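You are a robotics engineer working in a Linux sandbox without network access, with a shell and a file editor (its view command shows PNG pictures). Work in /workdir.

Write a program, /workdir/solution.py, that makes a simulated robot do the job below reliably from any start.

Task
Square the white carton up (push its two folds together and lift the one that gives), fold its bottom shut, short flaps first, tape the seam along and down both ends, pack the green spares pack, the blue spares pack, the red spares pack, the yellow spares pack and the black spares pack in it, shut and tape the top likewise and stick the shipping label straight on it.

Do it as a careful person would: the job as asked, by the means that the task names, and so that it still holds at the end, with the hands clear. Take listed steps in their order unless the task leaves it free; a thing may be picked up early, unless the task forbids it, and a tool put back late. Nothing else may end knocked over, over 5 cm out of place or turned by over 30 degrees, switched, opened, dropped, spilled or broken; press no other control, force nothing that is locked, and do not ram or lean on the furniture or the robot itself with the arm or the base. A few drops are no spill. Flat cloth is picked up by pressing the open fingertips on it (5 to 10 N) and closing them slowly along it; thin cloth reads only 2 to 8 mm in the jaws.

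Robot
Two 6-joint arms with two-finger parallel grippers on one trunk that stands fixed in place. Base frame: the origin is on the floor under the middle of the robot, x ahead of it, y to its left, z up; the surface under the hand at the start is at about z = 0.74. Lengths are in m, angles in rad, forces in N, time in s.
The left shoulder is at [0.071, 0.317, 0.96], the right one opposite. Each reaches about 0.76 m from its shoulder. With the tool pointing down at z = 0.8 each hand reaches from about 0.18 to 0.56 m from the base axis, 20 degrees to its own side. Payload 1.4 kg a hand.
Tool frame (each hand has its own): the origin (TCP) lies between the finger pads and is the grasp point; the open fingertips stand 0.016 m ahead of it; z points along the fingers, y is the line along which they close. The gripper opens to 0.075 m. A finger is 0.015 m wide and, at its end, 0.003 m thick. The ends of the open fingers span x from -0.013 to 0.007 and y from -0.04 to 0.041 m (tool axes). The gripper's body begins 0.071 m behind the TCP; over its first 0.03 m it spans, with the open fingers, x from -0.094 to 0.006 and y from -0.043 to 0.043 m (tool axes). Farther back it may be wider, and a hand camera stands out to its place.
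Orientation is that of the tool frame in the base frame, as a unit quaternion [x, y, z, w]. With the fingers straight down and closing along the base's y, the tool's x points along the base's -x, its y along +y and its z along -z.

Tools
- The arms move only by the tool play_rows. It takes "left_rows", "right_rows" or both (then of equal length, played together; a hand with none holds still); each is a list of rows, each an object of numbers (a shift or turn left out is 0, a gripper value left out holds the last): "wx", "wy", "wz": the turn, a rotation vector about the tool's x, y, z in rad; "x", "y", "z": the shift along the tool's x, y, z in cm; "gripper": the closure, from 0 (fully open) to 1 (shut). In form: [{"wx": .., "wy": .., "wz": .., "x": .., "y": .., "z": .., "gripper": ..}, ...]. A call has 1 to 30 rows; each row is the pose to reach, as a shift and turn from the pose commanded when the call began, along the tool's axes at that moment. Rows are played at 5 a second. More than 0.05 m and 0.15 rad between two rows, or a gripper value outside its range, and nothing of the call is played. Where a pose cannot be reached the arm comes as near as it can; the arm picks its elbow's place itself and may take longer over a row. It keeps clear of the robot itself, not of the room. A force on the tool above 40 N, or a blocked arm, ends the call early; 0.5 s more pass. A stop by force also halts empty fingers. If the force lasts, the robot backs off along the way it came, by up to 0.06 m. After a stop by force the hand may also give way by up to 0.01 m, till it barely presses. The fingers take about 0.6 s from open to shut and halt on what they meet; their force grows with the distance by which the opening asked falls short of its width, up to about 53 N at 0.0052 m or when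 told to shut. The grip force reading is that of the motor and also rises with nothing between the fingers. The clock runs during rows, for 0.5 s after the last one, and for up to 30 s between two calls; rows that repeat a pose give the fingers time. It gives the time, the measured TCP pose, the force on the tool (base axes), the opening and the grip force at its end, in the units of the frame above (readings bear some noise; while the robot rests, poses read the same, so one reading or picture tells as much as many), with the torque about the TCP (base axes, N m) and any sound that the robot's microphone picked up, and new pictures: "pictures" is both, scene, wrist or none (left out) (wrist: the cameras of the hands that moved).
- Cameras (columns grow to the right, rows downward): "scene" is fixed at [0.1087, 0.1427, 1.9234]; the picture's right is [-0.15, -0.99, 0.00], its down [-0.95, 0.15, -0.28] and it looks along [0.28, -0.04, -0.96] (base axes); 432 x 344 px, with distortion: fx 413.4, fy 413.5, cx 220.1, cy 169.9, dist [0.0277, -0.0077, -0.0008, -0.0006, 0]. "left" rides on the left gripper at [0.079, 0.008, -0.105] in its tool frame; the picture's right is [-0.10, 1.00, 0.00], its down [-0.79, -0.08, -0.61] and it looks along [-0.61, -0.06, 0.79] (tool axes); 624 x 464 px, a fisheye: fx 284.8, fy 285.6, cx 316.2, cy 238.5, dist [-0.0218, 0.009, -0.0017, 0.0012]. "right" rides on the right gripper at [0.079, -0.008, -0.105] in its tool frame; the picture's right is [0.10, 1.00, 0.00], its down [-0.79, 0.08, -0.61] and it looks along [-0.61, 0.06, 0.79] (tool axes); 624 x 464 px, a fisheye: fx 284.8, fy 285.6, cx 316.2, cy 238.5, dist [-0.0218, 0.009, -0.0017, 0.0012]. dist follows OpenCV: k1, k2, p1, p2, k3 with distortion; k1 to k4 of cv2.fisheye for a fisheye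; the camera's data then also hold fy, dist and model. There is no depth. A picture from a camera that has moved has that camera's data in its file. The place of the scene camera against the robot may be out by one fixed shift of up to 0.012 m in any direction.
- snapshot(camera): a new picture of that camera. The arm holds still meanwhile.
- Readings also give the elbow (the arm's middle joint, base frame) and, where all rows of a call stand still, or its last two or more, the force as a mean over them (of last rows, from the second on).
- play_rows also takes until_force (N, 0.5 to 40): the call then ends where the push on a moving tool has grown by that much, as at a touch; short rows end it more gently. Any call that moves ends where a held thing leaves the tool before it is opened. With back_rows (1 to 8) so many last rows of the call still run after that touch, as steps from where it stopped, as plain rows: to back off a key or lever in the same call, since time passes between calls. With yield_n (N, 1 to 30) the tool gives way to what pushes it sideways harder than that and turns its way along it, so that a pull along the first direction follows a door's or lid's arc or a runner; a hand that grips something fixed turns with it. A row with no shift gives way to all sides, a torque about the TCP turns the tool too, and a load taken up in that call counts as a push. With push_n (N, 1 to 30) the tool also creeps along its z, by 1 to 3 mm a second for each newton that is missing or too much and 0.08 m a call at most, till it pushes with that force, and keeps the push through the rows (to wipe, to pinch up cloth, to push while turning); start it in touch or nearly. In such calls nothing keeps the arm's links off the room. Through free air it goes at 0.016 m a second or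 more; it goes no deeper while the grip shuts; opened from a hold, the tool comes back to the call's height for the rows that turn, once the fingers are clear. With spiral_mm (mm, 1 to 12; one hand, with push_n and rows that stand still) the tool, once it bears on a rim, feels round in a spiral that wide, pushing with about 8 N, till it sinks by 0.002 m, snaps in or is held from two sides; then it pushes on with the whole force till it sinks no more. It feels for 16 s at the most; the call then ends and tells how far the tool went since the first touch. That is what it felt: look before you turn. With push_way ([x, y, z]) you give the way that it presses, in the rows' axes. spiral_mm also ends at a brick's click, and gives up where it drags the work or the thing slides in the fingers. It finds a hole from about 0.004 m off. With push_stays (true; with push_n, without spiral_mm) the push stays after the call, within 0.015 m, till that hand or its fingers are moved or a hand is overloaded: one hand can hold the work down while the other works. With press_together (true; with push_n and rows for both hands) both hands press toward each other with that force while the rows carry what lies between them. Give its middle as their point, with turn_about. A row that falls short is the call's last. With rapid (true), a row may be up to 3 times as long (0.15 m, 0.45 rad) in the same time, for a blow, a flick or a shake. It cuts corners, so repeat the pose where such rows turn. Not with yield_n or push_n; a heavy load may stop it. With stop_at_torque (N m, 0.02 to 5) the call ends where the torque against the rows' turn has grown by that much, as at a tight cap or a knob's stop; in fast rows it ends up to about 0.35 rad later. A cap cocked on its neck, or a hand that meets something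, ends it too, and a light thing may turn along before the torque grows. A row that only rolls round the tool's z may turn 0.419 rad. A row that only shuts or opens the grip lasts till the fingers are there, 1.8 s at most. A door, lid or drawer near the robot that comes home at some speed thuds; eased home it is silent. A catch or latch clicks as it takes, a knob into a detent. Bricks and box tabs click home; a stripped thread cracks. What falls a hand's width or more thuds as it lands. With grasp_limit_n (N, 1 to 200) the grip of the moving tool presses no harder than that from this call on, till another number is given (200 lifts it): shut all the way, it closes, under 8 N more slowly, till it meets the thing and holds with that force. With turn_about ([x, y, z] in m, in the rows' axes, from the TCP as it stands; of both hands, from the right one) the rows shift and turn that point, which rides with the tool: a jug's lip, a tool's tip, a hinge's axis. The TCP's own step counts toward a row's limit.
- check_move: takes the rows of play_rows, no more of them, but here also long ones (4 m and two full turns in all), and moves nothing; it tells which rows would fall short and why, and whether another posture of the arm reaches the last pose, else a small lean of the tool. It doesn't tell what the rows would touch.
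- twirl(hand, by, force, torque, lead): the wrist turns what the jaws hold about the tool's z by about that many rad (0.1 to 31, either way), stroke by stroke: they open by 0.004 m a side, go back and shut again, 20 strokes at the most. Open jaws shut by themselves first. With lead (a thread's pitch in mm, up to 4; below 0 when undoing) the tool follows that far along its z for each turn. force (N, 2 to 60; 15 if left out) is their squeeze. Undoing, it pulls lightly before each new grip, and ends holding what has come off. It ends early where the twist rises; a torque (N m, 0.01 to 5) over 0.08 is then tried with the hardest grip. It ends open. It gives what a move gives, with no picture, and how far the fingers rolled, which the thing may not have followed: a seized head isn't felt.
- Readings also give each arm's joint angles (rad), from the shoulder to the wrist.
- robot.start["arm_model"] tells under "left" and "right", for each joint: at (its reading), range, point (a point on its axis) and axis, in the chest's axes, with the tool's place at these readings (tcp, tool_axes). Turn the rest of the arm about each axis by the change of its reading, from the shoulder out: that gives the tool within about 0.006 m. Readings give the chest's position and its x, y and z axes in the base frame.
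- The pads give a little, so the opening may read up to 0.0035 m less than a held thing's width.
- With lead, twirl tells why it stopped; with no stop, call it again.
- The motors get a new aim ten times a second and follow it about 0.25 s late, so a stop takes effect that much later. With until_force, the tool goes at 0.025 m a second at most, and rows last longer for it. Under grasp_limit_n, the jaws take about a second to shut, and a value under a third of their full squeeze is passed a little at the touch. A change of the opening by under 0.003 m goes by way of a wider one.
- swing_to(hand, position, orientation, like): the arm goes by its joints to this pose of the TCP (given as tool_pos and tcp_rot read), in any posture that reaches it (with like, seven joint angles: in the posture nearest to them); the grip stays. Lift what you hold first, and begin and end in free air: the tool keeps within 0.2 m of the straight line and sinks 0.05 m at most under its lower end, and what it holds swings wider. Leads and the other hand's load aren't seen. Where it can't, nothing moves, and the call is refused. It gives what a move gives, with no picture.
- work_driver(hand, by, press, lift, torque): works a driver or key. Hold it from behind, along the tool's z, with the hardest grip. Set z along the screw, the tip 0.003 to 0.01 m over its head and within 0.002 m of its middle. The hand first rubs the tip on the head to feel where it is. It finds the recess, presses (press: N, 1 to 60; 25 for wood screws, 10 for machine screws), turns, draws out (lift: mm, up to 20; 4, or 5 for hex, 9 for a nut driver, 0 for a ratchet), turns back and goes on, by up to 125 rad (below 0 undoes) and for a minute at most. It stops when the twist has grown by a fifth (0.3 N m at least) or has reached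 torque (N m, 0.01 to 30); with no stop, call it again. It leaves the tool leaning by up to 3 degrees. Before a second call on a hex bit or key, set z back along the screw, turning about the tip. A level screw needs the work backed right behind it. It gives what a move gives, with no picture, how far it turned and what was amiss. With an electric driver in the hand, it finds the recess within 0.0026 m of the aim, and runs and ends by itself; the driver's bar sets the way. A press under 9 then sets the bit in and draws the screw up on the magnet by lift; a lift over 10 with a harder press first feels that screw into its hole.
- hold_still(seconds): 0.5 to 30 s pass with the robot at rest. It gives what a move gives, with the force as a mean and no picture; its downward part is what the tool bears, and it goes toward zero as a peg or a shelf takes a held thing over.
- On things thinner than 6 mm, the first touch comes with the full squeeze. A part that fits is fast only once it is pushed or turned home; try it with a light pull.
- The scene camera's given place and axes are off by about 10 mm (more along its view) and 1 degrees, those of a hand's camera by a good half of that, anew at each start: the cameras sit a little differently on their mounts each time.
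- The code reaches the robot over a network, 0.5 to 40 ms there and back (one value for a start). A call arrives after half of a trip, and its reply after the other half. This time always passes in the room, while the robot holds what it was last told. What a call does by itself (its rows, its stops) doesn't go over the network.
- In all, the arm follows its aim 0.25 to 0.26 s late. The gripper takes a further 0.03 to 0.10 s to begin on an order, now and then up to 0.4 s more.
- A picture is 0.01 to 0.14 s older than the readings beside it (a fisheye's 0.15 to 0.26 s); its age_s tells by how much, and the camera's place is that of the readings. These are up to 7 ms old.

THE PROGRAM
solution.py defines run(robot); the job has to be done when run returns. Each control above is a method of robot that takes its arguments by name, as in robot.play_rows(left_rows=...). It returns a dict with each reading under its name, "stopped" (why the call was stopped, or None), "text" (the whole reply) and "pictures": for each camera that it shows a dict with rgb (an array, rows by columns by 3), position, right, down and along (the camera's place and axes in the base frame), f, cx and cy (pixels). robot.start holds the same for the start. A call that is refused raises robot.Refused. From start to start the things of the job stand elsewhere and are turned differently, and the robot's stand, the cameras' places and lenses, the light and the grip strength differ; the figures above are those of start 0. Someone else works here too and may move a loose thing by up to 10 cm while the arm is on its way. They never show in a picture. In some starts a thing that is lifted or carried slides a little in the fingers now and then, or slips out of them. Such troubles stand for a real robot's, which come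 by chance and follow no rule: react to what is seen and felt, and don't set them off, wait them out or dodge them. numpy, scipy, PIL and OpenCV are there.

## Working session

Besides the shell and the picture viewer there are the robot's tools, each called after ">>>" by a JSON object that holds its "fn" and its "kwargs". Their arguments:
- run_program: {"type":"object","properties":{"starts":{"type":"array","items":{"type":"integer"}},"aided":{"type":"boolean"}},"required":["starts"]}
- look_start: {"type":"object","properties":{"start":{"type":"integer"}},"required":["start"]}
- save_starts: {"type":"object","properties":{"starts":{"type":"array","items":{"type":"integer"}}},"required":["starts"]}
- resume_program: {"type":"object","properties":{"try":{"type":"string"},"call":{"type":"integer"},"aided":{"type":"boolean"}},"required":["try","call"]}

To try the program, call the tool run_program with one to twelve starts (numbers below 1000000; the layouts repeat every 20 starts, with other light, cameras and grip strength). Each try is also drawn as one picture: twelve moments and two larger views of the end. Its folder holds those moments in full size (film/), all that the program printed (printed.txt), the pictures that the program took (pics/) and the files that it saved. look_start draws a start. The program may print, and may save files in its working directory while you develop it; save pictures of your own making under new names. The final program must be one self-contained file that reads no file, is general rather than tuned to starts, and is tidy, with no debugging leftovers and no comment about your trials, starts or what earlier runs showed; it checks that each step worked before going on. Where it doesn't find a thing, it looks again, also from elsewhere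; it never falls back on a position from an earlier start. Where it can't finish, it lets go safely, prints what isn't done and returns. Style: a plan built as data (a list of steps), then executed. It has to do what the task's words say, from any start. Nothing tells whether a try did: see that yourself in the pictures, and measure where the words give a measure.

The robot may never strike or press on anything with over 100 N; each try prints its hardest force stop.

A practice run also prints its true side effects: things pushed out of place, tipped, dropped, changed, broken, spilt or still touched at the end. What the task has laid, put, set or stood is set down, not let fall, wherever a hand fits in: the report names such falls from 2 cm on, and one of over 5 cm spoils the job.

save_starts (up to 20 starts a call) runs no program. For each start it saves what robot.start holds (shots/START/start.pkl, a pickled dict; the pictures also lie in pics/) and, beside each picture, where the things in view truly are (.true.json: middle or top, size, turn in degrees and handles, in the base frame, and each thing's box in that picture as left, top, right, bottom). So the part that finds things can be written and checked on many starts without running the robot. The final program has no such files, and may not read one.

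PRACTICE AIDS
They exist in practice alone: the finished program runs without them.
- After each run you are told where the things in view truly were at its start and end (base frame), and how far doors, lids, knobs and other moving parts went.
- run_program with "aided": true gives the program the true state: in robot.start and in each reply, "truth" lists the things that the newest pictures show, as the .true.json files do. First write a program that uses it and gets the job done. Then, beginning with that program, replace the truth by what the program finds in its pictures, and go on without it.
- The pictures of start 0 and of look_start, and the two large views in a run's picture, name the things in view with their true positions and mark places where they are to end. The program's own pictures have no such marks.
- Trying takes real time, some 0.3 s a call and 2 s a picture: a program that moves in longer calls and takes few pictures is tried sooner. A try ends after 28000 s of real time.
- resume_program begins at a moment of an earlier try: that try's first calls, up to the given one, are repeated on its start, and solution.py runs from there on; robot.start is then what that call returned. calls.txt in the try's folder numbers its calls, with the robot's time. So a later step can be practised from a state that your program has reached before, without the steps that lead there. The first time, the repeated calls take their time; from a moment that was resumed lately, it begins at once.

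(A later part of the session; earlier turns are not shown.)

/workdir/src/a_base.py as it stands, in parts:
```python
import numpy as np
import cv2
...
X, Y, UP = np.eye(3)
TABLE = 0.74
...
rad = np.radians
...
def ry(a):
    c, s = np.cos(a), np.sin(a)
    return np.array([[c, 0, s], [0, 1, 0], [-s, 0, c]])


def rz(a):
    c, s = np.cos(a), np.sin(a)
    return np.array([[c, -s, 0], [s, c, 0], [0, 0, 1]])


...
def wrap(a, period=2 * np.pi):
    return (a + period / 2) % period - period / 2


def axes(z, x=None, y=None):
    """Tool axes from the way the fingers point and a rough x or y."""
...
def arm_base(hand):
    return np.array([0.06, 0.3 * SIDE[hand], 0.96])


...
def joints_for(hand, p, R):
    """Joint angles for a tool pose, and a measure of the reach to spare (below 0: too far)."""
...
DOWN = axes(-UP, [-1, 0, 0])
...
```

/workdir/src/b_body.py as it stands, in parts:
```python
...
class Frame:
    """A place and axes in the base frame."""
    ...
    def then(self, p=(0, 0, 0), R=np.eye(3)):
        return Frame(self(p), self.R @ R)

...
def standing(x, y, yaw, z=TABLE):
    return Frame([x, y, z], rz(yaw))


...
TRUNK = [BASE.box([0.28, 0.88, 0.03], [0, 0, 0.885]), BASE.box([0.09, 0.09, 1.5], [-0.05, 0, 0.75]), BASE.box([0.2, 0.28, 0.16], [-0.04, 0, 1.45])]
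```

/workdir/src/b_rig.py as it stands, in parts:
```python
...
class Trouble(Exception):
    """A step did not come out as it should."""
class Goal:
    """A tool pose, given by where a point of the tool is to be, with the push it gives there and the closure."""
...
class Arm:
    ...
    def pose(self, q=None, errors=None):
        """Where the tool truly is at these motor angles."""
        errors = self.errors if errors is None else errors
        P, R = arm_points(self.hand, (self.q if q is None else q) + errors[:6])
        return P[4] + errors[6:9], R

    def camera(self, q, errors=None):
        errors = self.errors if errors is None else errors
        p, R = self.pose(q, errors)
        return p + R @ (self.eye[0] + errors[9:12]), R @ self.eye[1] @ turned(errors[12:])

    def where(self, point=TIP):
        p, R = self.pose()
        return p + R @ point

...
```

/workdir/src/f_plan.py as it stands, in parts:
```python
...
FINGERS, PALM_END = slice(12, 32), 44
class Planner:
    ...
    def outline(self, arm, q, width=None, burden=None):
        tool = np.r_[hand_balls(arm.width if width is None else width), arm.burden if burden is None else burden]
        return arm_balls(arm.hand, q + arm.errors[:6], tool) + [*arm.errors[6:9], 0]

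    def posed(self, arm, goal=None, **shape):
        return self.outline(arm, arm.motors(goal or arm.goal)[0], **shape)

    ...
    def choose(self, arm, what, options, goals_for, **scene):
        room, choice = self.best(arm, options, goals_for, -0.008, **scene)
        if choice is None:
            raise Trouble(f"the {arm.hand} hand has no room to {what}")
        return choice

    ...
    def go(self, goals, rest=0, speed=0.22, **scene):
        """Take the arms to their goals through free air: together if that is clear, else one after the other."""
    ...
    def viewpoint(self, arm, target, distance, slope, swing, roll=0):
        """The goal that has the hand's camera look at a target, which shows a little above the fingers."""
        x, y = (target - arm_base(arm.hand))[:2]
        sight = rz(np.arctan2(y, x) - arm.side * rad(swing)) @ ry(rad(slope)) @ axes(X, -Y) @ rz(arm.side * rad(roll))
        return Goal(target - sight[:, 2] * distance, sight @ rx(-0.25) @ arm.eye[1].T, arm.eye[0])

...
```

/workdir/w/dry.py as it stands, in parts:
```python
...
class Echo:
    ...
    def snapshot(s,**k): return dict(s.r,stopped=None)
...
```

```bash
cd /workdir; cp -r src w/src_old2; cat > src/c_cam.py <<'E'
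from a_base import *


class Camera:
    """A fisheye picture with its lens and its place in the base frame."""

    def __init__(self, picture, p, R):
        self.rgb, self.p, self.R = np.ascontiguousarray(picture["rgb"]), p, R
        self.f = np.array([picture["f"], picture.get("fy", picture["f"])])
        self.c = np.array([picture["cx"], picture["cy"]])
        self.k = np.r_[1, picture.get("dist", [])][::-1]

    def pixels(self, points):
        v = (np.asarray(points, float) - self.p) @ self.R
        r = np.hypot(v[..., 0], v[..., 1]) + 1e-12
        angle = np.arctan2(r, v[..., 2])
        return v[..., :2] * (angle * np.polyval(self.k, np.minimum(angle, 1.5) ** 2) / r)[..., None] * self.f + self.c

    def rays(self, pixels):
        """Unit rays through pixels, in the camera's axes."""
        n = (pixels - self.c) / self.f
        angle = r = np.linalg.norm(n, axis=1) + 1e-12
        for _ in range(6):
            angle = r / np.polyval(self.k, np.minimum(angle, 1.5) ** 2)
        return np.c_[n * (np.sin(angle) / r)[:, None], np.cos(angle)]

    def sample(self, points, image):
        uv = self.pixels(points).astype(np.float32)
        return cv2.remap(image, uv[..., 0], uv[..., 1], cv2.INTER_LINEAR)
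E
cat > src/e_world.py <<'E'
from b_body import *

HALF_WIDTH, HALF_LENGTH, HALF_DEPTH, FLAP, SKIN = 0.087, 0.122, 0.0505, 0.085, 0.002
HALF_TUBE = HALF_DEPTH + FLAP
SHORT_HINGE = -0.0035
LEFT_FOLD, RIGHT_FOLD = 0.1178, -0.286
PACKS = {"green": (0.09, 0.052, 0.04), "blue": (0.085, 0.05, 0.032), "red": (0.075, 0.045, 0.026),
         "yellow": (0.062, 0.04, 0.03), "black": (0.06, 0.036, 0.024)}
LABEL = (0.114, 0.076, 0.0)
FEEDER_TOP = 0.075
ROLL, ROLLER = np.array([0.13, 0.027, 0.029]), np.array([0.232, -0.03, 0.029])
TABLE_SIZE = np.array([0.7, 1.2])


def block(size, middle=(0, 0, 0)):
    """The eight corners of a box."""
    return (np.indices((2, 2, 2)).reshape(3, -1).T - 0.5) * size + middle


def resting(size, x=0.0, y=0.0):
    return block(size, (x, y, size[2] / 2))


def corners_of(box, margin=0.0):
    return Frame(box[:, 3], box[:, :3])(block(2 * (box[:, 4] + margin)))


def drum(middle, radius, heights, count=20):
    return np.array([middle + rz(a) @ [radius, 0, z] for a in np.arange(count) * 2 * np.pi / count for z in heights])


def grid(xs, ys, z=0.0):
    return np.stack(np.broadcast_arrays(np.asarray(xs)[:, None], ys, z), -1)


def patch(half_x, half_y, x=0.0, y=0.0, rim=1.0):
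    """Points that fill a rectangle, or a band this wide along the inside of its rim."""
    points = grid(*(np.linspace(-half, half, 1 + int(half / 0.001)) for half in (half_x, half_y))).reshape(-1, 3)
    return points[(np.abs(points[:, :2]) > [half_x - rim, half_y - rim]).any(1)] + [x, y, 0]


def ring(inner, outer, middle):
    points = patch(outer, outer)
    return points[np.abs(2 * np.linalg.norm(points, axis=1) - inner - outer) <= outer - inner] + middle * [1, 1, 0]


class Thing:
    """Something that stands on the table.

    solids are the corners of the boxes that it fills; outlines are (corners, look inside, look outside) of convex parts
    whose edges show in pictures; pattern is (look, height, points) for what shows from above.
    """

    def __init__(self, solids, outlines=(), pattern=(), frame=None):
        self.solids, self.outlines, self.pattern, self.frame = solids, outlines, pattern, frame

    def boxes(self):
        return [self.frame.box(np.ptp(part, axis=0), (part.max(0) + part.min(0)) / 2) for part in self.solids]

    def balls(self):
        """Balls, in its own axes, that outline it."""
        balls = []
        for part in self.solids:
            radius = np.clip(np.ptp(part, axis=0).min() / 2, 0.002, 0.016)
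            steps = [np.linspace(a + radius, b - radius, 1 + int((b - a) / 0.033)) for a, b in zip(part.min(0), part.max(0))]
            balls += [[*middle, radius] for middle in product(*steps)]
        return np.array(balls)

    def moved(self, frame):
        return Thing(self.solids, self.outlines, self.pattern, frame)


def make_pack(colour):
    length, width, height = PACKS[colour]
    shape = resting(PACKS[colour])
    return Thing([shape], [(shape, "not table", "table")],
                 [(colour, height, patch(length / 2, width / 2, rim=0.005)), ("pale", height, patch(length / 2 - 0.008, width / 2 - 0.008)),
                  ("table", height / 2, patch(length / 2 + 0.025, width / 2 + 0.025, rim=0.012))])


def make_gun():
    """The tape gun lying on its side, x along the handle from the handle's middle."""
    handle = block((0.124, 0.023, 0.032), (0, 0, ROLL[2]))
    roll = [block(size, ROLL) for size in ((0.106, 0.06, 0.056), (0.06, 0.106, 0.056))]
    return Thing([handle, *roll, block((0.07, 0.036, 0.056), ROLLER + [-0.021, 0.004, 0])],
                 [(handle, "red", "not red"), (drum(ROLL, 0.053, (-0.024, 0.024)), "tape", "table")],
                 [("red", 0.045, patch(0.055, 0.008)), ("tape", 0.054, ring(0.039, 0.05, ROLL)), ("red", 0.055, ring(0, 0.033, ROLL))])


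def make_feeder():
    """The label feeder, x along the offered label from that label's middle and away from its free end."""
    label = block(LABEL, (0, 0, FEEDER_TOP))
    return Thing([resting((0.118, 0.12, FEEDER_TOP), 0.027), label], [(label, "card", "not card")],
                 [("pale", FEEDER_TOP, patch(0.055, 0.036, rim=0.006)), ("black", FEEDER_TOP, patch(0.008, 0.05, 0.07)),
                  ("black", FEEDER_TOP, np.r_[patch(0.04, 0.006, 0.02, 0.048), patch(0.04, 0.006, 0.02, -0.048)]),
                  ("pale", FEEDER_TOP, patch(0.008, 0.034, -0.046))])


def make_sheet():
    """The instruction sheet that leans back on its stand, from the middle of its foot."""
    steps = [resting((0.2 - 0.025 * k, 0.43, 0.045 * (k + 1)), 0.1 + 0.0125 * k) for k in range(6)]
    face = np.array([[0.15 * k, y, 0.003 + 0.255 * k] for y in (-0.21, 0.21) for k in (0, 1)])
    return Thing(steps, [(face, "card", "table")],
                 [("card", 0, patch(0.008, 0.2, 0.012)), ("table", 0, patch(0.008, 0.2, -0.012))]
                 + [("table", 0, patch(0.01, 0.02, 0, y)) for y in (-0.24, 0.24)])


def make_table():
    """The table from its near right corner, with the wall that may stand at its right end."""
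    return Thing([block((2.0, 0.2, 2.0), (0.3, -0.115, 0))], [],
                 [("table", 0, patch(0.012, 0.4, 0.014, 0.4)), ("not table", 0, patch(0.012, 0.4, -0.014, 0.4)),
                  ("table", 0, patch(0.25, 0.012, 0.25, 0.014)), ("not table", 0, patch(0.25, 0.012, 0.25, -0.014))])


UNSEEN = Thing([resting((1.0, 2.0, 0.08), 0.6), resting((0.5, 2.0, 0.3), 0.8), block((2.0, 0.2, 2.0), (0.5, -0.57, 0))], frame=standing(0, 0, 0))
FLAP_WAYS = {"far": X, "near": -X, "left": Y, "right": -Y}


class Carton(Thing):
    """The carton; its frame lies on the table under its body's middle, y along its long side.

    Its stance is flat, tube (lying, both ends open), on flaps (bottom up), on side (bottom shut) or upright; slant is
    the angle of a tube's end walls; flaps holds the angles, in degrees, of the flaps that are uppermost.
    """

    def __init__(self, frame, stance="flat", slant=90, shut=0):
        self.frame, self.stance, self.slant = frame, stance, slant
        self.flaps = dict.fromkeys(FLAP_WAYS, shut) if stance in ("on flaps", "upright") else {}
        self.hollow = False

    @property
    def solids(self):
        width, length = 2 * (HALF_WIDTH + SKIN), 2 * (HALF_LENGTH + SKIN)
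        if self.stance == "flat":
            section = [(LEFT_FOLD, 0), (LEFT_FOLD, 0.0078), (-0.05, 0.0137), (RIGHT_FOLD, 0.0137), (RIGHT_FOLD, 0.006), (-0.12, 0)]
            return [np.array([[x, y, z] for x in (-HALF_TUBE, HALF_TUBE) for y, z in section])]
        if self.stance == "tube":
            return [resting((2 * HALF_TUBE, length, width)) @ np.array([X, Y, [0, -np.cos(rad(self.slant)), np.sin(rad(self.slant))]])]
        if self.stance == "on side":
            return [resting((HALF_TUBE + HALF_DEPTH + SKIN, length, width), (SKIN - FLAP) / 2)]
        return [resting((width, length, self.top.p[2] - TABLE + SKIN))]

    @property
    def outlines(self):
        return [(self.solids[0], "card", "table")]

    @property
    def middle(self):
        return self.frame.then(UP * {"on flaps": HALF_TUBE + 0.0005, "upright": HALF_DEPTH + SKIN}.get(self.stance, HALF_WIDTH + SKIN))

    @property
    def top(self):
        """A frame between the hinges of the upper long flaps."""
        return self.middle.then(UP * HALF_DEPTH)

    def flap_boxes(self):
        boxes = []
        for name, angle in self.flaps.items():
            way = FLAP_WAYS[name]
            out, half = (HALF_WIDTH, HALF_LENGTH) if way[0] else (HALF_LENGTH, HALF_WIDTH)
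            hinge = self.top.then(way * out, axes(UP, way) @ ry(-rad(angle)))
            boxes.append(hinge.box((2 * SKIN, 2 * half, FLAP), UP * FLAP / 2))
        return boxes

    def boxes(self):
        if not self.hollow:
            return super().boxes() + self.flap_boxes()
        height = self.top.p[2] - TABLE + FLAP
        return [self.frame.box(np.where(way, 0.02, [0.2, 0.27, height]), way * [HALF_WIDTH + 0.008, HALF_LENGTH + 0.008, 0] + UP * height / 2)
                for way in FLAP_WAYS.values()]


FLAT_MIDDLE = (LEFT_FOLD + RIGHT_FOLD) / 2
FLAT_PATTERN = [("card", 0.01, patch(0.133, 0.2, rim=0.04)), ("not card", 0.0, patch(0.16, 0.227, rim=0.022))]
E
sed -i 's/^import numpy as np$/from itertools import product\n\nimport numpy as np/' src/a_base.py; sed -i '/^from itertools/d' src/f_plan.py
cat > src/d_see.py <<'E'
from c_cam import *
from e_world import *

CELL = 0.003
GREENNESS, WARMTH = np.float32([-0.6, 1, -0.4]), np.float32([1, 0, -1])
CARD_TINT = np.float32([0.37, 0.25, 0.33])
HUES = {"red": (0, 24), "tape": (32, 16), "yellow": (49, 16), "green": (135, 40), "blue": (212, 30)}


def near(value, width):
    return np.clip(2 - 2 * np.abs(value) / width, 0, 1)


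def ramp(value, zero, one):
    return np.clip((value - zero) / (one - zero), 0, 1)


def log_colours(rgb, blur):
    return np.log(cv2.GaussianBlur(rgb.astype(np.float32), (0, 0), blur) + 2)


def table_colour(camera):
    """The colour that the bare table has in this camera: the commonest pale green at table height."""
    seen = camera.sample(grid(np.arange(0.2, 0.7, 0.005), np.arange(-0.45, 0.6, 0.005), TABLE), log_colours(camera.rgb, 1.5)).reshape(-1, 3)
    seen = seen[(seen[:, 1] > np.log(60)) & (np.abs(seen @ WARMTH + 0.07) < 0.25)]
    counts, bins = np.histogram(seen @ GREENNESS, np.arange(0.08, 0.22, 0.005))
    like = np.abs(seen @ GREENNESS - bins[np.argmax(np.convolve(counts, np.ones(5), "same"))]) < 0.02
    return np.median(seen[like], 0)


class View(Camera):
    """A hand's picture with maps (0 to 255) of what looks like bare table, white card and so on, and of what is not hidden."""

    def __init__(self, arm, picture, table):
        super().__init__(picture, *arm.camera(arm.q))
        self.arm, self.q = arm, arm.q
        self.log = log_colours(self.rgb, 0.7) - table
        tint = cv2.GaussianBlur(self.log, (0, 0), 0.8)
        green, warm, light = tint @ GREENNESS, tint @ WARMTH, tint[..., 1]
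        hue, depth, value = cv2.split(cv2.cvtColor(np.exp(self.log - CARD_TINT), cv2.COLOR_RGB2HSV))
        maps = {look: near(wrap(hue - middle, 360), width) * ramp(depth, 0.27, 0.42) * ramp(value, 0.1, 0.18) for look, (middle, width) in HUES.items()}
        maps["table"] = near(green - 0.015, 0.09) * near(warm, 0.2) * near(light + 0.15, 0.8)
        maps["card"] = near(green + 0.115, 0.085) * near(warm - 0.03, 0.25) * ramp(light, -0.5, -0.3)
        maps["black"] = ramp(value, 0.5, 0.35) * ramp(depth, 0.5, 0.35) * (1 - maps["table"])
        maps["pale"] = ramp(value, 0.5, 0.7) * ramp(depth, 0.4, 0.25) * (1 - maps["table"])
        self.maps = {look: np.uint8(255 * share) for look, share in maps.items()}
        self.maps.update({"not " + look: 255 - self.maps[look] for look in ("table", "card", "red")})
        self.clear = cv2.erode(np.uint8(self.rgb.max(2) > 7), np.ones((3, 3)))

    def hide(self, corners):
        """Mark what a convex body covers as hidden."""
        points = np.linspace(corners[:, None], corners, 9).reshape(-1, 3)
        sight = (points - self.p) @ self.R
        points = points[sight[:, 2] > 0.1 * np.linalg.norm(sight, axis=1)]
        if len(points) > 2:
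            cv2.fillConvexPoly(self.clear, cv2.convexHull(self.pixels(points).astype(np.int32)), 0)

    def hide_balls(self, balls):
        for ball, distance in zip(balls, np.linalg.norm(balls[:, :3] - self.p, axis=1)):
            if (ball[:3] - self.p) @ self.R[:, 2] > 0.1 * distance:
                cv2.circle(self.clear, self.pixels(ball[:3]).astype(int).tolist(), int(self.f[0] * (ball[3] + 0.012) / distance), 0, -1)

    def shows(self, look, points):
        """How much each point of a grid looks like this (0 to 1), or nan where it is hidden."""
        return np.where(self.sample(points, self.clear), self.sample(points, self.maps[look]) / 255, np.nan)

    def silhouette(self, corners):
        """The pairs of corners that bound a convex body in this picture."""
        d = corners - self.p
        d /= np.linalg.norm(d, axis=1)[:, None]
        d = d @ axes(d.sum(0), self.R[:, 0] + self.R[:, 1] * 0.01)
        hull = cv2.convexHull((1000 * d[:, :2] / np.maximum(d[:, 2:], 0.02)).astype(np.float32), returnPoints=False)[:, 0]
        return np.c_[hull, np.roll(hull, -1)]

    def edges(self, frame, outline, reach):
        """Where the picture shows an outline: the edges' ends (in the frame's axes) and the rays to them (camera axes)."""
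        corners, inside, outside = outline
        ends = corners[self.silhouette(frame(corners))]
        counts = np.round(np.linalg.norm(ends[:, 1] - ends[:, 0], axis=1) / 0.008).astype(int)
        share = np.concatenate([(np.arange(n) + 1) / (n + 1) for n in counts])[:, None]
        ends = np.repeat(ends, counts, axis=0)
        a, b = frame(ends[:, 0]), frame(ends[:, 1])
        uv = self.pixels(a + share * (b - a))
        along = self.pixels(a + (share + 1e-3) * (b - a)) - uv
        normal = along[:, ::-1] * [1, -1] / np.linalg.norm(along, axis=1)[:, None]
        steps = np.arange(-reach, reach + 1.0)

        def across(image, offset):
            at = (uv[:, None] + normal[:, None] * (steps + offset)[:, None]).astype(np.float32)
            return cv2.remap(image, at[..., 0], at[..., 1], cv2.INTER_LINEAR).astype(float)

        score = np.minimum(sum(across(self.maps[inside], -k) for k in (2.5, 3.5, 5)), sum(across(self.maps[outside], k) for k in (2.5, 3.5, 5))) / 765
        slope = np.linalg.norm(across(self.log, 0.7) - across(self.log, -0.7), axis=2)
        worth = (score > 0.45) * score * np.sqrt(slope) * (1 - 0.3 * (steps / reach) ** 2) * across(self.clear, 0)
        row, best = np.arange(len(uv)), np.argmax(worth[:, 1:-1], 1) + 1
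        low, top, high = (slope[row, best + k] for k in (-1, 0, 1))
        found = (worth[row, best] > 0) & (top > 0.03)
        shift = steps[best] + np.clip(0.5 * (high - low) / np.maximum(2 * top - low - high, 1e-6), -1, 1)
        return ends[found], self.rays(uv + normal * shift[:, None])[found]


def search(views, pattern, low, high, yaws):
    """How well (0 to 1) the views show a pattern at the best place in an area, and that place."""
    pad = int(max(np.linalg.norm(points, axis=1).max() for *_, points in pattern) / CELL) + 2
    xs, ys = (a + CELL * np.arange(-pad, (b - a) / CELL + pad) for a, b in zip(low, high))
    layers = {}
    for height in {height for _, height, _ in pattern}:
        cells, looks = grid(xs, ys, TABLE + height), {look for look, level, _ in pattern if level == height}
        sums, weight = dict.fromkeys(looks, 0.003), 0.01
        for view in views:
            sight, uv = cells - view.p, view.pixels(cells).astype(np.float32)
            worth = cv2.remap(view.clear, uv, None, cv2.INTER_NEAREST) * np.minimum(0.285 * sight[..., 2] / np.sum(sight ** 2, -1), 1) ** 2
            sums = {look: sums[look] + worth / 255 * cv2.remap(view.maps[look], uv, None, cv2.INTER_LINEAR) for look in looks}
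            weight = weight + worth
        layers.update({(look, height): np.float32(sums[look] / weight) for look in looks})
    best = -1, None
    for yaw in yaws:
        match = 1
        for look, height, points in pattern:
            kernel = np.zeros((2 * pad + 1,) * 2, np.float32)
            np.add.at(kernel, tuple(np.round(points @ rz(yaw).T / CELL + pad).astype(int).T[:2]), 1 / len(points))
            match = match * np.maximum(cv2.matchTemplate(layers[look, height], kernel, cv2.TM_CCORR), 0) ** (1 / len(pattern))
        i, j = np.unravel_index(np.argmax(match), match.shape)
        if match[i, j] > best[0]:
            best = match[i, j], standing(xs[i + pad], ys[j + pad], yaw)
    return best


def fit(views, things, reaches, extra=np.zeros(0), place_cameras=lambda extra: []):
    """Shift and turn things on the table, and with them any unknowns of the cameras, till their outlines match the views.

    place_cameras applies those unknowns and gives how unlikely they are. The result is, for each thing, how many points
    of its outline match.
    """
    start = np.array([[*thing.frame.p[:2], thing.frame.yaw] for thing in things])
    levels = np.array([thing.frame.p[2] for thing in things])
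    values = np.r_[start.ravel(), extra]
    for reach in reaches:
        found = [(i, k, *view.edges(thing.frame, outline, reach)) for i, view in enumerate(views) for k, thing in enumerate(things) for outline in thing.outlines]
        of_view, of_thing = (np.concatenate([np.full(len(item[3]), item[n]) for item in found]) for n in (0, 1))
        ends, rays = (np.concatenate([item[n] for item in found]) for n in (2, 3))

        def misses(values):
            x, y, yaw = values[:start.size].reshape(-1, 3)[of_thing].T[..., None]
            c, s = np.cos(yaw), np.sin(yaw)
            sight = np.stack([x + c * ends[..., 0] - s * ends[..., 1], y + s * ends[..., 0] + c * ends[..., 1], levels[of_thing, None] + ends[..., 2]], -1)
            sight -= np.array([view.p for view in views])[of_view, None]
            normal = np.cross(sight[:, 0], sight[:, 1])
            return 290 * np.einsum("ni,nij,nj->n", normal, np.array([view.R for view in views])[of_view], rays) / np.linalg.norm(normal, axis=1)

        def residuals(values, weights):
            doubts = place_cameras(values[start.size:])
            return np.r_[weights * misses(values), doubts, ((values[:start.size].reshape(-1, 3) - start) / [0.03, 0.03, 0.3]).ravel()]

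        for _ in range(4):
            weights = 0.5 / np.hypot(reach / 6, misses(values))
            r = residuals(values, weights)
            J = np.array([residuals(values + step, weights) - r for step in 1e-6 * np.eye(len(values))]).T / 1e-6
            values = values - np.linalg.solve(J.T @ J, J.T @ r)
            place_cameras(values[start.size:])
        for thing, place, level in zip(things, values[:start.size].reshape(-1, 3), levels):
            thing.frame = standing(*place, level)
    return np.bincount(of_thing, np.abs(misses(values)) < 2, len(things))
E
cat > src/g_eyes.py <<'E'
from d_see import *
from f_plan import *

USUAL_ERRORS = np.r_[0.006, 0.01, 0.012, 0.06, 0.025, 0.04, [0.02] * 3, [0.006] * 3, [0.01] * 3]
TIP_CORNERS = np.array([[0.0058, side * 0.039, 0.0155] for side in (-1, 1)])
WIDE, CLOSE = (40, 28, 18, 10, 6, 4), (12, 7, 4)


class Eyes:
    """Looks with the hands' cameras and keeps the places of the things up to date."""

    def __init__(self, planner):
        self.planner, self.rig, self.things = planner, planner.rig, planner.things
        self.table_colours = {}

    def view(self, arm):
        """A new picture by this hand, with the robot masked out."""
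        picture = self.rig.robot.snapshot(camera=arm.hand)["pictures"][arm.hand]
        if arm not in self.table_colours:
            self.table_colours[arm] = table_colour(Camera(picture, *arm.camera(arm.q)))
        view = View(arm, picture, self.table_colours[arm])
        own, other = (self.planner.outline(each, each.q) for each in (arm, self.rig.other(arm)))
        view.hide_balls(np.r_[own[:7], other])
        view.hide(corners_of(TRUNK[0]))
        for part in (*np.split(own[FINGERS], 2), own[FINGERS.stop:][:6]):
            view.hide((part[:, None, :3] + (part[:, None, 3:] + 0.003) * np.r_[np.eye(3), -np.eye(3)]).reshape(-1, 3))
        return view

    def look(self, arms, target, distance=0.32, slope=55, swing=0):
        """Views of a point from about this far, this steeply and this much from the hand's own side."""
        changes = sorted(product((0, 1, 2, -1), (0, 1, -1, 2), (0, 1, -1, 2, -2), (0, 2, -2)), key=np.linalg.norm)
        options = [(distance + 0.04 * d, slope + 10 * s, swing + 20 * w, 20 * r) for d, s, w, r in changes]
        goals, partner = {}, () if len(arms) == 2 else None
        for arm in arms:
            aim = lambda *option: [self.planner.viewpoint(arm, target, *option)]
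            goals[arm] = aim(*self.planner.choose(arm, "look", options, aim, partner=partner))[0]
            partner = self.planner.posed(arm, goals[arm])
        self.planner.go(goals, rest=2)
        return [self.view(arm) for arm in arms]

    def fingertips(self, views):
        """The pixels of a hand's open fingertips: the ends of what stays dark in all of its views."""
        light = np.percentile([view.log[..., 1] for view in views], 70, axis=0)
        tips = []
        for u, v in views[0].pixels(Frame(*views[0].arm.pose(views[0].q))(TIP_CORNERS)).astype(int) - 35:
            rows, columns = np.nonzero(cv2.resize(light[v:v + 70, u:u + 70], None, fx=4, fy=4, interpolation=cv2.INTER_CUBIC) < -0.45)
            if not len(rows):
                raise Trouble("a fingertip does not show in its hand's pictures")
            tips.append([u + (columns[rows < rows.min() + 6].mean() - 1.5) / 4, v + (rows.min() - 1.5) / 4])
        return np.array(tips)

    def calibrate(self, views, things, reaches):
        """Find how each arm's readings and camera are off, from varied views of the same things."""
        own = {arm: [view for view in views if view.arm is arm] for arm in self.rig.arms}
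        tips = {arm: self.fingertips(own[arm]) for arm in own}
        middles = {arm: arm_base(arm.hand) + [0.3, 0, -0.15] for arm in own}

        def place_cameras(errors):
            doubts = []
            for arm, arm_errors in zip(own, np.split(errors, 2)):
                arm.errors = arm_errors
                for view in own[arm]:
                    view.p, view.R = arm.camera(view.q)
                doubts += [arm.errors / USUAL_ERRORS, (view.pixels(Frame(*arm.pose(view.q))(TIP_CORNERS)) - tips[arm]).ravel() / 0.6,
                           (arm.pose(joints_for(arm.hand, middles[arm], DOWN)[0])[0] - middles[arm]) / 0.002]
            return np.concatenate(doubts)

        matches = fit(views, things, reaches, np.concatenate([arm.errors for arm in own]), place_cameras)
        for arm in own:
            arm.goal = Goal(*arm.pose(arm.aim))
        return matches

    def spot(self, thing, views, low, high, yaws=range(0, 360, 8)):
        """Place a thing where the views show it within an area; tells whether they do."""
        match, frame = search(views, thing.pattern, low, high, rad(yaws))
        seen = thing.moved(frame)
        if match < 0.48 or thing.outlines and fit(views, [seen], CLOSE)[0] < 8:
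            return False
        thing.frame = seen.frame
        return True

    def spot_near(self, thing, views, within=0.13):
        return self.spot(thing, views, thing.frame.p[:2] - within, thing.frame.p[:2] + within)

    def find(self, arm, name):
        """Look for a thing round its last place, from one side after another."""
        thing = self.things[name]
        for distance, slope, swing, within in ((0.28, 65, 0, 0.13), (0.38, 60, 40, 0.25), (0.4, 55, -30, 0.4)):
            if self.spot_near(thing, self.look([arm], thing.frame(np.vstack(thing.solids).mean(0)), distance, slope, swing), within):
                return thing
        raise Trouble(f"the {name} is not to be seen")

    def carton_views(self, views):
        for view, box in product(views, self.things["carton"].flap_boxes()):
            if abs(box[2, 2]) > 0.1:
                view.hide(corners_of(box, 0.008))
        return views

    def match_carton(self, views):
        """Fit the carton to the views, from its last place or else from places round it; tells whether it matches."""
        carton = self.things["carton"]
        last, best = carton.frame, (0, carton.frame)
        for shift in sorted(product((0, -0.07, 0.07), repeat=2), key=np.linalg.norm):
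            carton.frame = last.then([*shift, 0])
            matches = fit(views, [carton], WIDE)[0]
            if matches > best[0]:
                best = matches, carton.frame
            if matches >= 35 * len(views):
                break
        found = best[0] >= 20 * len(views)
        carton.frame = best[1] if found else last
        return found

    def find_carton(self, arms=None):
        """Look at the carton, from one side after another till it is found; gives the views."""
        carton = self.things["carton"]
        for distance, slope, swing in ((0.36, 50, 15), (0.42, 55, 35), (0.42, 60, -10)):
            views = self.carton_views(self.look(arms or self.rig.arms, carton.frame(carton.solids[0].mean(0)), distance, slope, swing))
            if self.match_carton(views):
                return views
        raise Trouble(f"the carton is not to be seen as it should be ({carton.stance})")
E
```

```text
(no output)
```

```bash
cd /workdir && wc -l src/*.py && cat src/a_base.py src/b_body.py
```

```text
  112 src/a_base.py
   70 src/b_body.py
  177 src/b_rig.py
   29 src/c_cam.py
  163 src/d_see.py
   61 src/dev.py
  174 src/e_world.py
  156 src/f_plan.py
  121 src/g_eyes.py
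 1063 total
from itertools import product

import numpy as np
import cv2
from scipy.spatial.transform import Rotation as Rot

X, Y, UP = np.eye(3)
TABLE = 0.74
SIDE = {"left": 1.0, "right": -1.0}
UPPER, FORE, FORE_BEND, WRIST, HAND, CRANK = 0.264, 0.2522, 0.2401, 0.074, 0.1663, 0.044
Q_LOW = np.array([-2.5, -1.53, 0.27, -1.53, -1.53, -2.05])
Q_HIGH = np.array([2.5, 2.05, 3.05, 1.53, 1.53, 2.05])
rad = np.radians


def unit(v):
    v = np.asarray(v, float)
    return v / np.linalg.norm(v)


def rot(axis, angle):
    return cv2.Rodrigues(unit(axis) * float(angle))[0]


def rx(a):
    c, s = np.cos(a), np.sin(a)
    return np.array([[1, 0, 0], [0, c, -s], [0, s, c]])


def ry(a):
    c, s = np.cos(a), np.sin(a)
    return np.array([[c, 0, s], [0, 1, 0], [-s, 0, c]])


def rz(a):
    c, s = np.cos(a), np.sin(a)
    return np.array([[c, -s, 0], [s, c, 0], [0, 0, 1]])


def turned(v):
    return cv2.Rodrigues(np.asarray(v, float))[0]


def rotvec(R):
    return Rot.from_matrix(R).as_rotvec()


def wrap(a, period=2 * np.pi):
    return (a + period / 2) % period - period / 2


def axes(z, x=None, y=None):
    """Tool axes from the way the fingers point and a rough x or y."""
    z = unit(z)
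    if x is None:
        x = np.cross(y, z)
    x = unit(np.asarray(x, float) - z * np.dot(x, z))
    return np.c_[x, np.cross(z, x), z]


def arm_base(hand):
    return np.array([0.06, 0.3 * SIDE[hand], 0.96])


def arm_points(hand, q):
    """Shoulder, elbow, two wrist points and TCP, and the tool's axes."""
    turn = rz(q[0])
    shoulder = arm_base(hand) + turn[:, 0] * 0.02
    elbow = shoulder + turn @ ry(q[1])[:, 2] * UPPER
    wrist = elbow + turn @ ry(q[1] + q[2] - FORE_BEND)[:, 2] * FORE
    R = turn @ ry(q[1] + q[2] + q[3])
    knuckle = wrist + R[:, 2] * WRIST
    R = R @ rx(q[4]) @ rz(q[5])
    return np.array([shoulder, elbow, wrist, knuckle, knuckle + R @ [CRANK, 0, HAND]]), R


def joints_for(hand, p, R):
    """Joint angles for a tool pose, and a measure of the reach to spare (below 0: too far)."""
    w = p - R @ [CRANK, 0, HAND] - arm_base(hand)
    yaw = np.arctan2(w[1], w[0])
    M = rz(-yaw) @ R
    pitch = np.arctan2(M[0, 2], M[2, 2]) % (2 * np.pi)
    if pitch > 1.75 * np.pi:
        pitch -= 2 * np.pi
    lean = -np.arcsin(np.clip(M[1, 2], -1, 1))
    roll = np.arctan2(M[1, 0], M[1, 1])
    r = np.hypot(w[0], w[1]) - 0.02 - WRIST * np.sin(pitch)
    h = w[2] - WRIST * np.cos(pitch)
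    c = (r * r + h * h - UPPER ** 2 - FORE ** 2) / (2 * UPPER * FORE)
    bend = np.arccos(np.clip(c, -1, 1))
    lift = np.arctan2(r, h) - np.arctan2(FORE * np.sin(bend), UPPER + FORE * np.cos(bend))
    q = np.array([yaw, lift, bend + FORE_BEND, pitch - lift - bend - FORE_BEND, lean, roll])
    return q, 3 * (1 - c)


def read_joints(hand, reply):
    a = np.array(reply[hand + "_joint angles"])
    s = -SIDE[hand]
    return np.array([s * a[0], a[1], a[3], a[4], s * (a[5] - np.pi / 2), s * a[6]])


def joint_torques(hand, q, point, force):
    """What a force at a point of the tool (tool axes) amounts to at the joints."""
    P, R = arm_points(hand, q)
    across = rz(q[0])[:, 1]
    lines = [UP, across, across, across, R @ rz(-q[5])[:, 0], R[:, 2]]
    moments = np.cross(P[4] + R @ point - [arm_base(hand), P[0], P[1], P[2], P[3], P[3]], force)
    return np.einsum("ij,ij->i", lines, moments)


DOWN = axes(-UP, [-1, 0, 0])
TIP = np.array([0.0, 0.0, 0.016])
from a_base import *

FINGER = np.array([[0.002, 0.0015, 0.013, 0.003], [-0.005, 0.0015, 0.013, 0.003], [-0.018, 0.002, -0.003, 0.003],
                   [0.003, 0.004, -0.02, 0.004], [-0.033, 0.003, -0.02, 0.004], [0, 0.01, -0.04, 0.006],
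                   [-0.055, 0.006, -0.042, 0.006], [0, 0.018, -0.062, 0.008], [-0.045, 0.018, -0.062, 0.008],
                   [-0.089, 0.012, -0.058, 0.008]])
PALM = np.array([[x, y, -0.082, 0.011] for x in (-0.084, -0.004) for y in (-0.033, 0, 0.033)]
                + [[-CRANK, 0, -0.095, 0.03], [-CRANK, 0, -0.125, 0.03], [-CRANK, 0, -HAND, 0.035],
                   [0.01, 0, -0.128, 0.007], [0.045, 0, -0.128, 0.007], [0.087, 0, -0.12, 0.018]])


class Frame:
    """A place and axes in the base frame."""

    def __init__(self, p, R=np.eye(3)):
        self.p, self.R = np.array(p, float), R
        self.yaw = np.arctan2(R[1, 0], R[0, 0])

    def __call__(self, points):
        return np.asarray(points, float) @ self.R.T + self.p

    def local(self, points):
        return (np.asarray(points, float) - self.p) @ self.R

    def then(self, p=(0, 0, 0), R=np.eye(3)):
        return Frame(self(p), self.R @ R)

    def box(self, size, middle=(0, 0, 0), R=np.eye(3)):
        return np.c_[self.R @ R, self(middle), np.asarray(size) / 2]

    def balls(self, balls):
        return np.c_[self(balls[:, :3]), balls[:, 3]]


def standing(x, y, yaw, z=TABLE):
    return Frame([x, y, z], rz(yaw))


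def hand_balls(width):
    """Balls (middle and radius, tool axes) that outline a hand opened this wide."""
    finger = FINGER + [0, width / 2, 0, 0]
    return np.r_[finger, finger * [1, -1, 1, 1], PALM]


def arm_balls(hand, q, tool):
    """Balls that outline an arm, followed by those that ride with its tool."""
    (shoulder, elbow, wrist, knuckle, tcp), R = arm_points(hand, q)
    swivel = rz(q[0])
    ridge = elbow - swivel @ ry(q[1] + q[2])[:, 0] * 0.06
    housing = Frame(knuckle, swivel @ ry(q[1] + q[2] + q[3]))([[-0.064, 0, -0.032], [-0.066, 0, -0.002]])
    middles = [shoulder + (elbow - shoulder) * k for k in (0, 0.25, 0.5, 0.75, 1)]
    middles += [ridge + (wrist - ridge) * k for k in (0.2, 0.4, 0.6, 0.8, 1)] + list(housing)
    radii = [0.055, 0.038, 0.038, 0.038, 0.052, 0.042, 0.035, 0.035, 0.035, 0.04, 0.03, 0.031]
    return np.r_[np.c_[middles, radii], Frame(tcp, R).balls(tool)]


def box_gaps(balls, boxes):
    """The distance of each ball from the nearest box."""
    boxes = np.asarray(boxes)
    d = np.abs((balls[None, :, :3] - boxes[:, None, :, 3]) @ boxes[:, :, :3]) - boxes[:, None, :, 4]
    return (np.linalg.norm(np.maximum(d, 0), axis=2) + np.minimum(d.max(2), 0)).min(0) - balls[:, 3]


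def ball_gaps(balls, others):
    """The distance of each ball from the nearest of the others."""
    return (np.linalg.norm(balls[:, None, :3] - others[:, :3], axis=2) - others[:, 3]).min(1) - balls[:, 3]


BASE = Frame([0, 0, 0])
TRUNK = [BASE.box([0.28, 0.88, 0.03], [0, 0, 0.885]), BASE.box([0.09, 0.09, 1.5], [-0.05, 0, 0.75]), BASE.box([0.2, 0.28, 0.16], [-0.04, 0, 1.45])]
```

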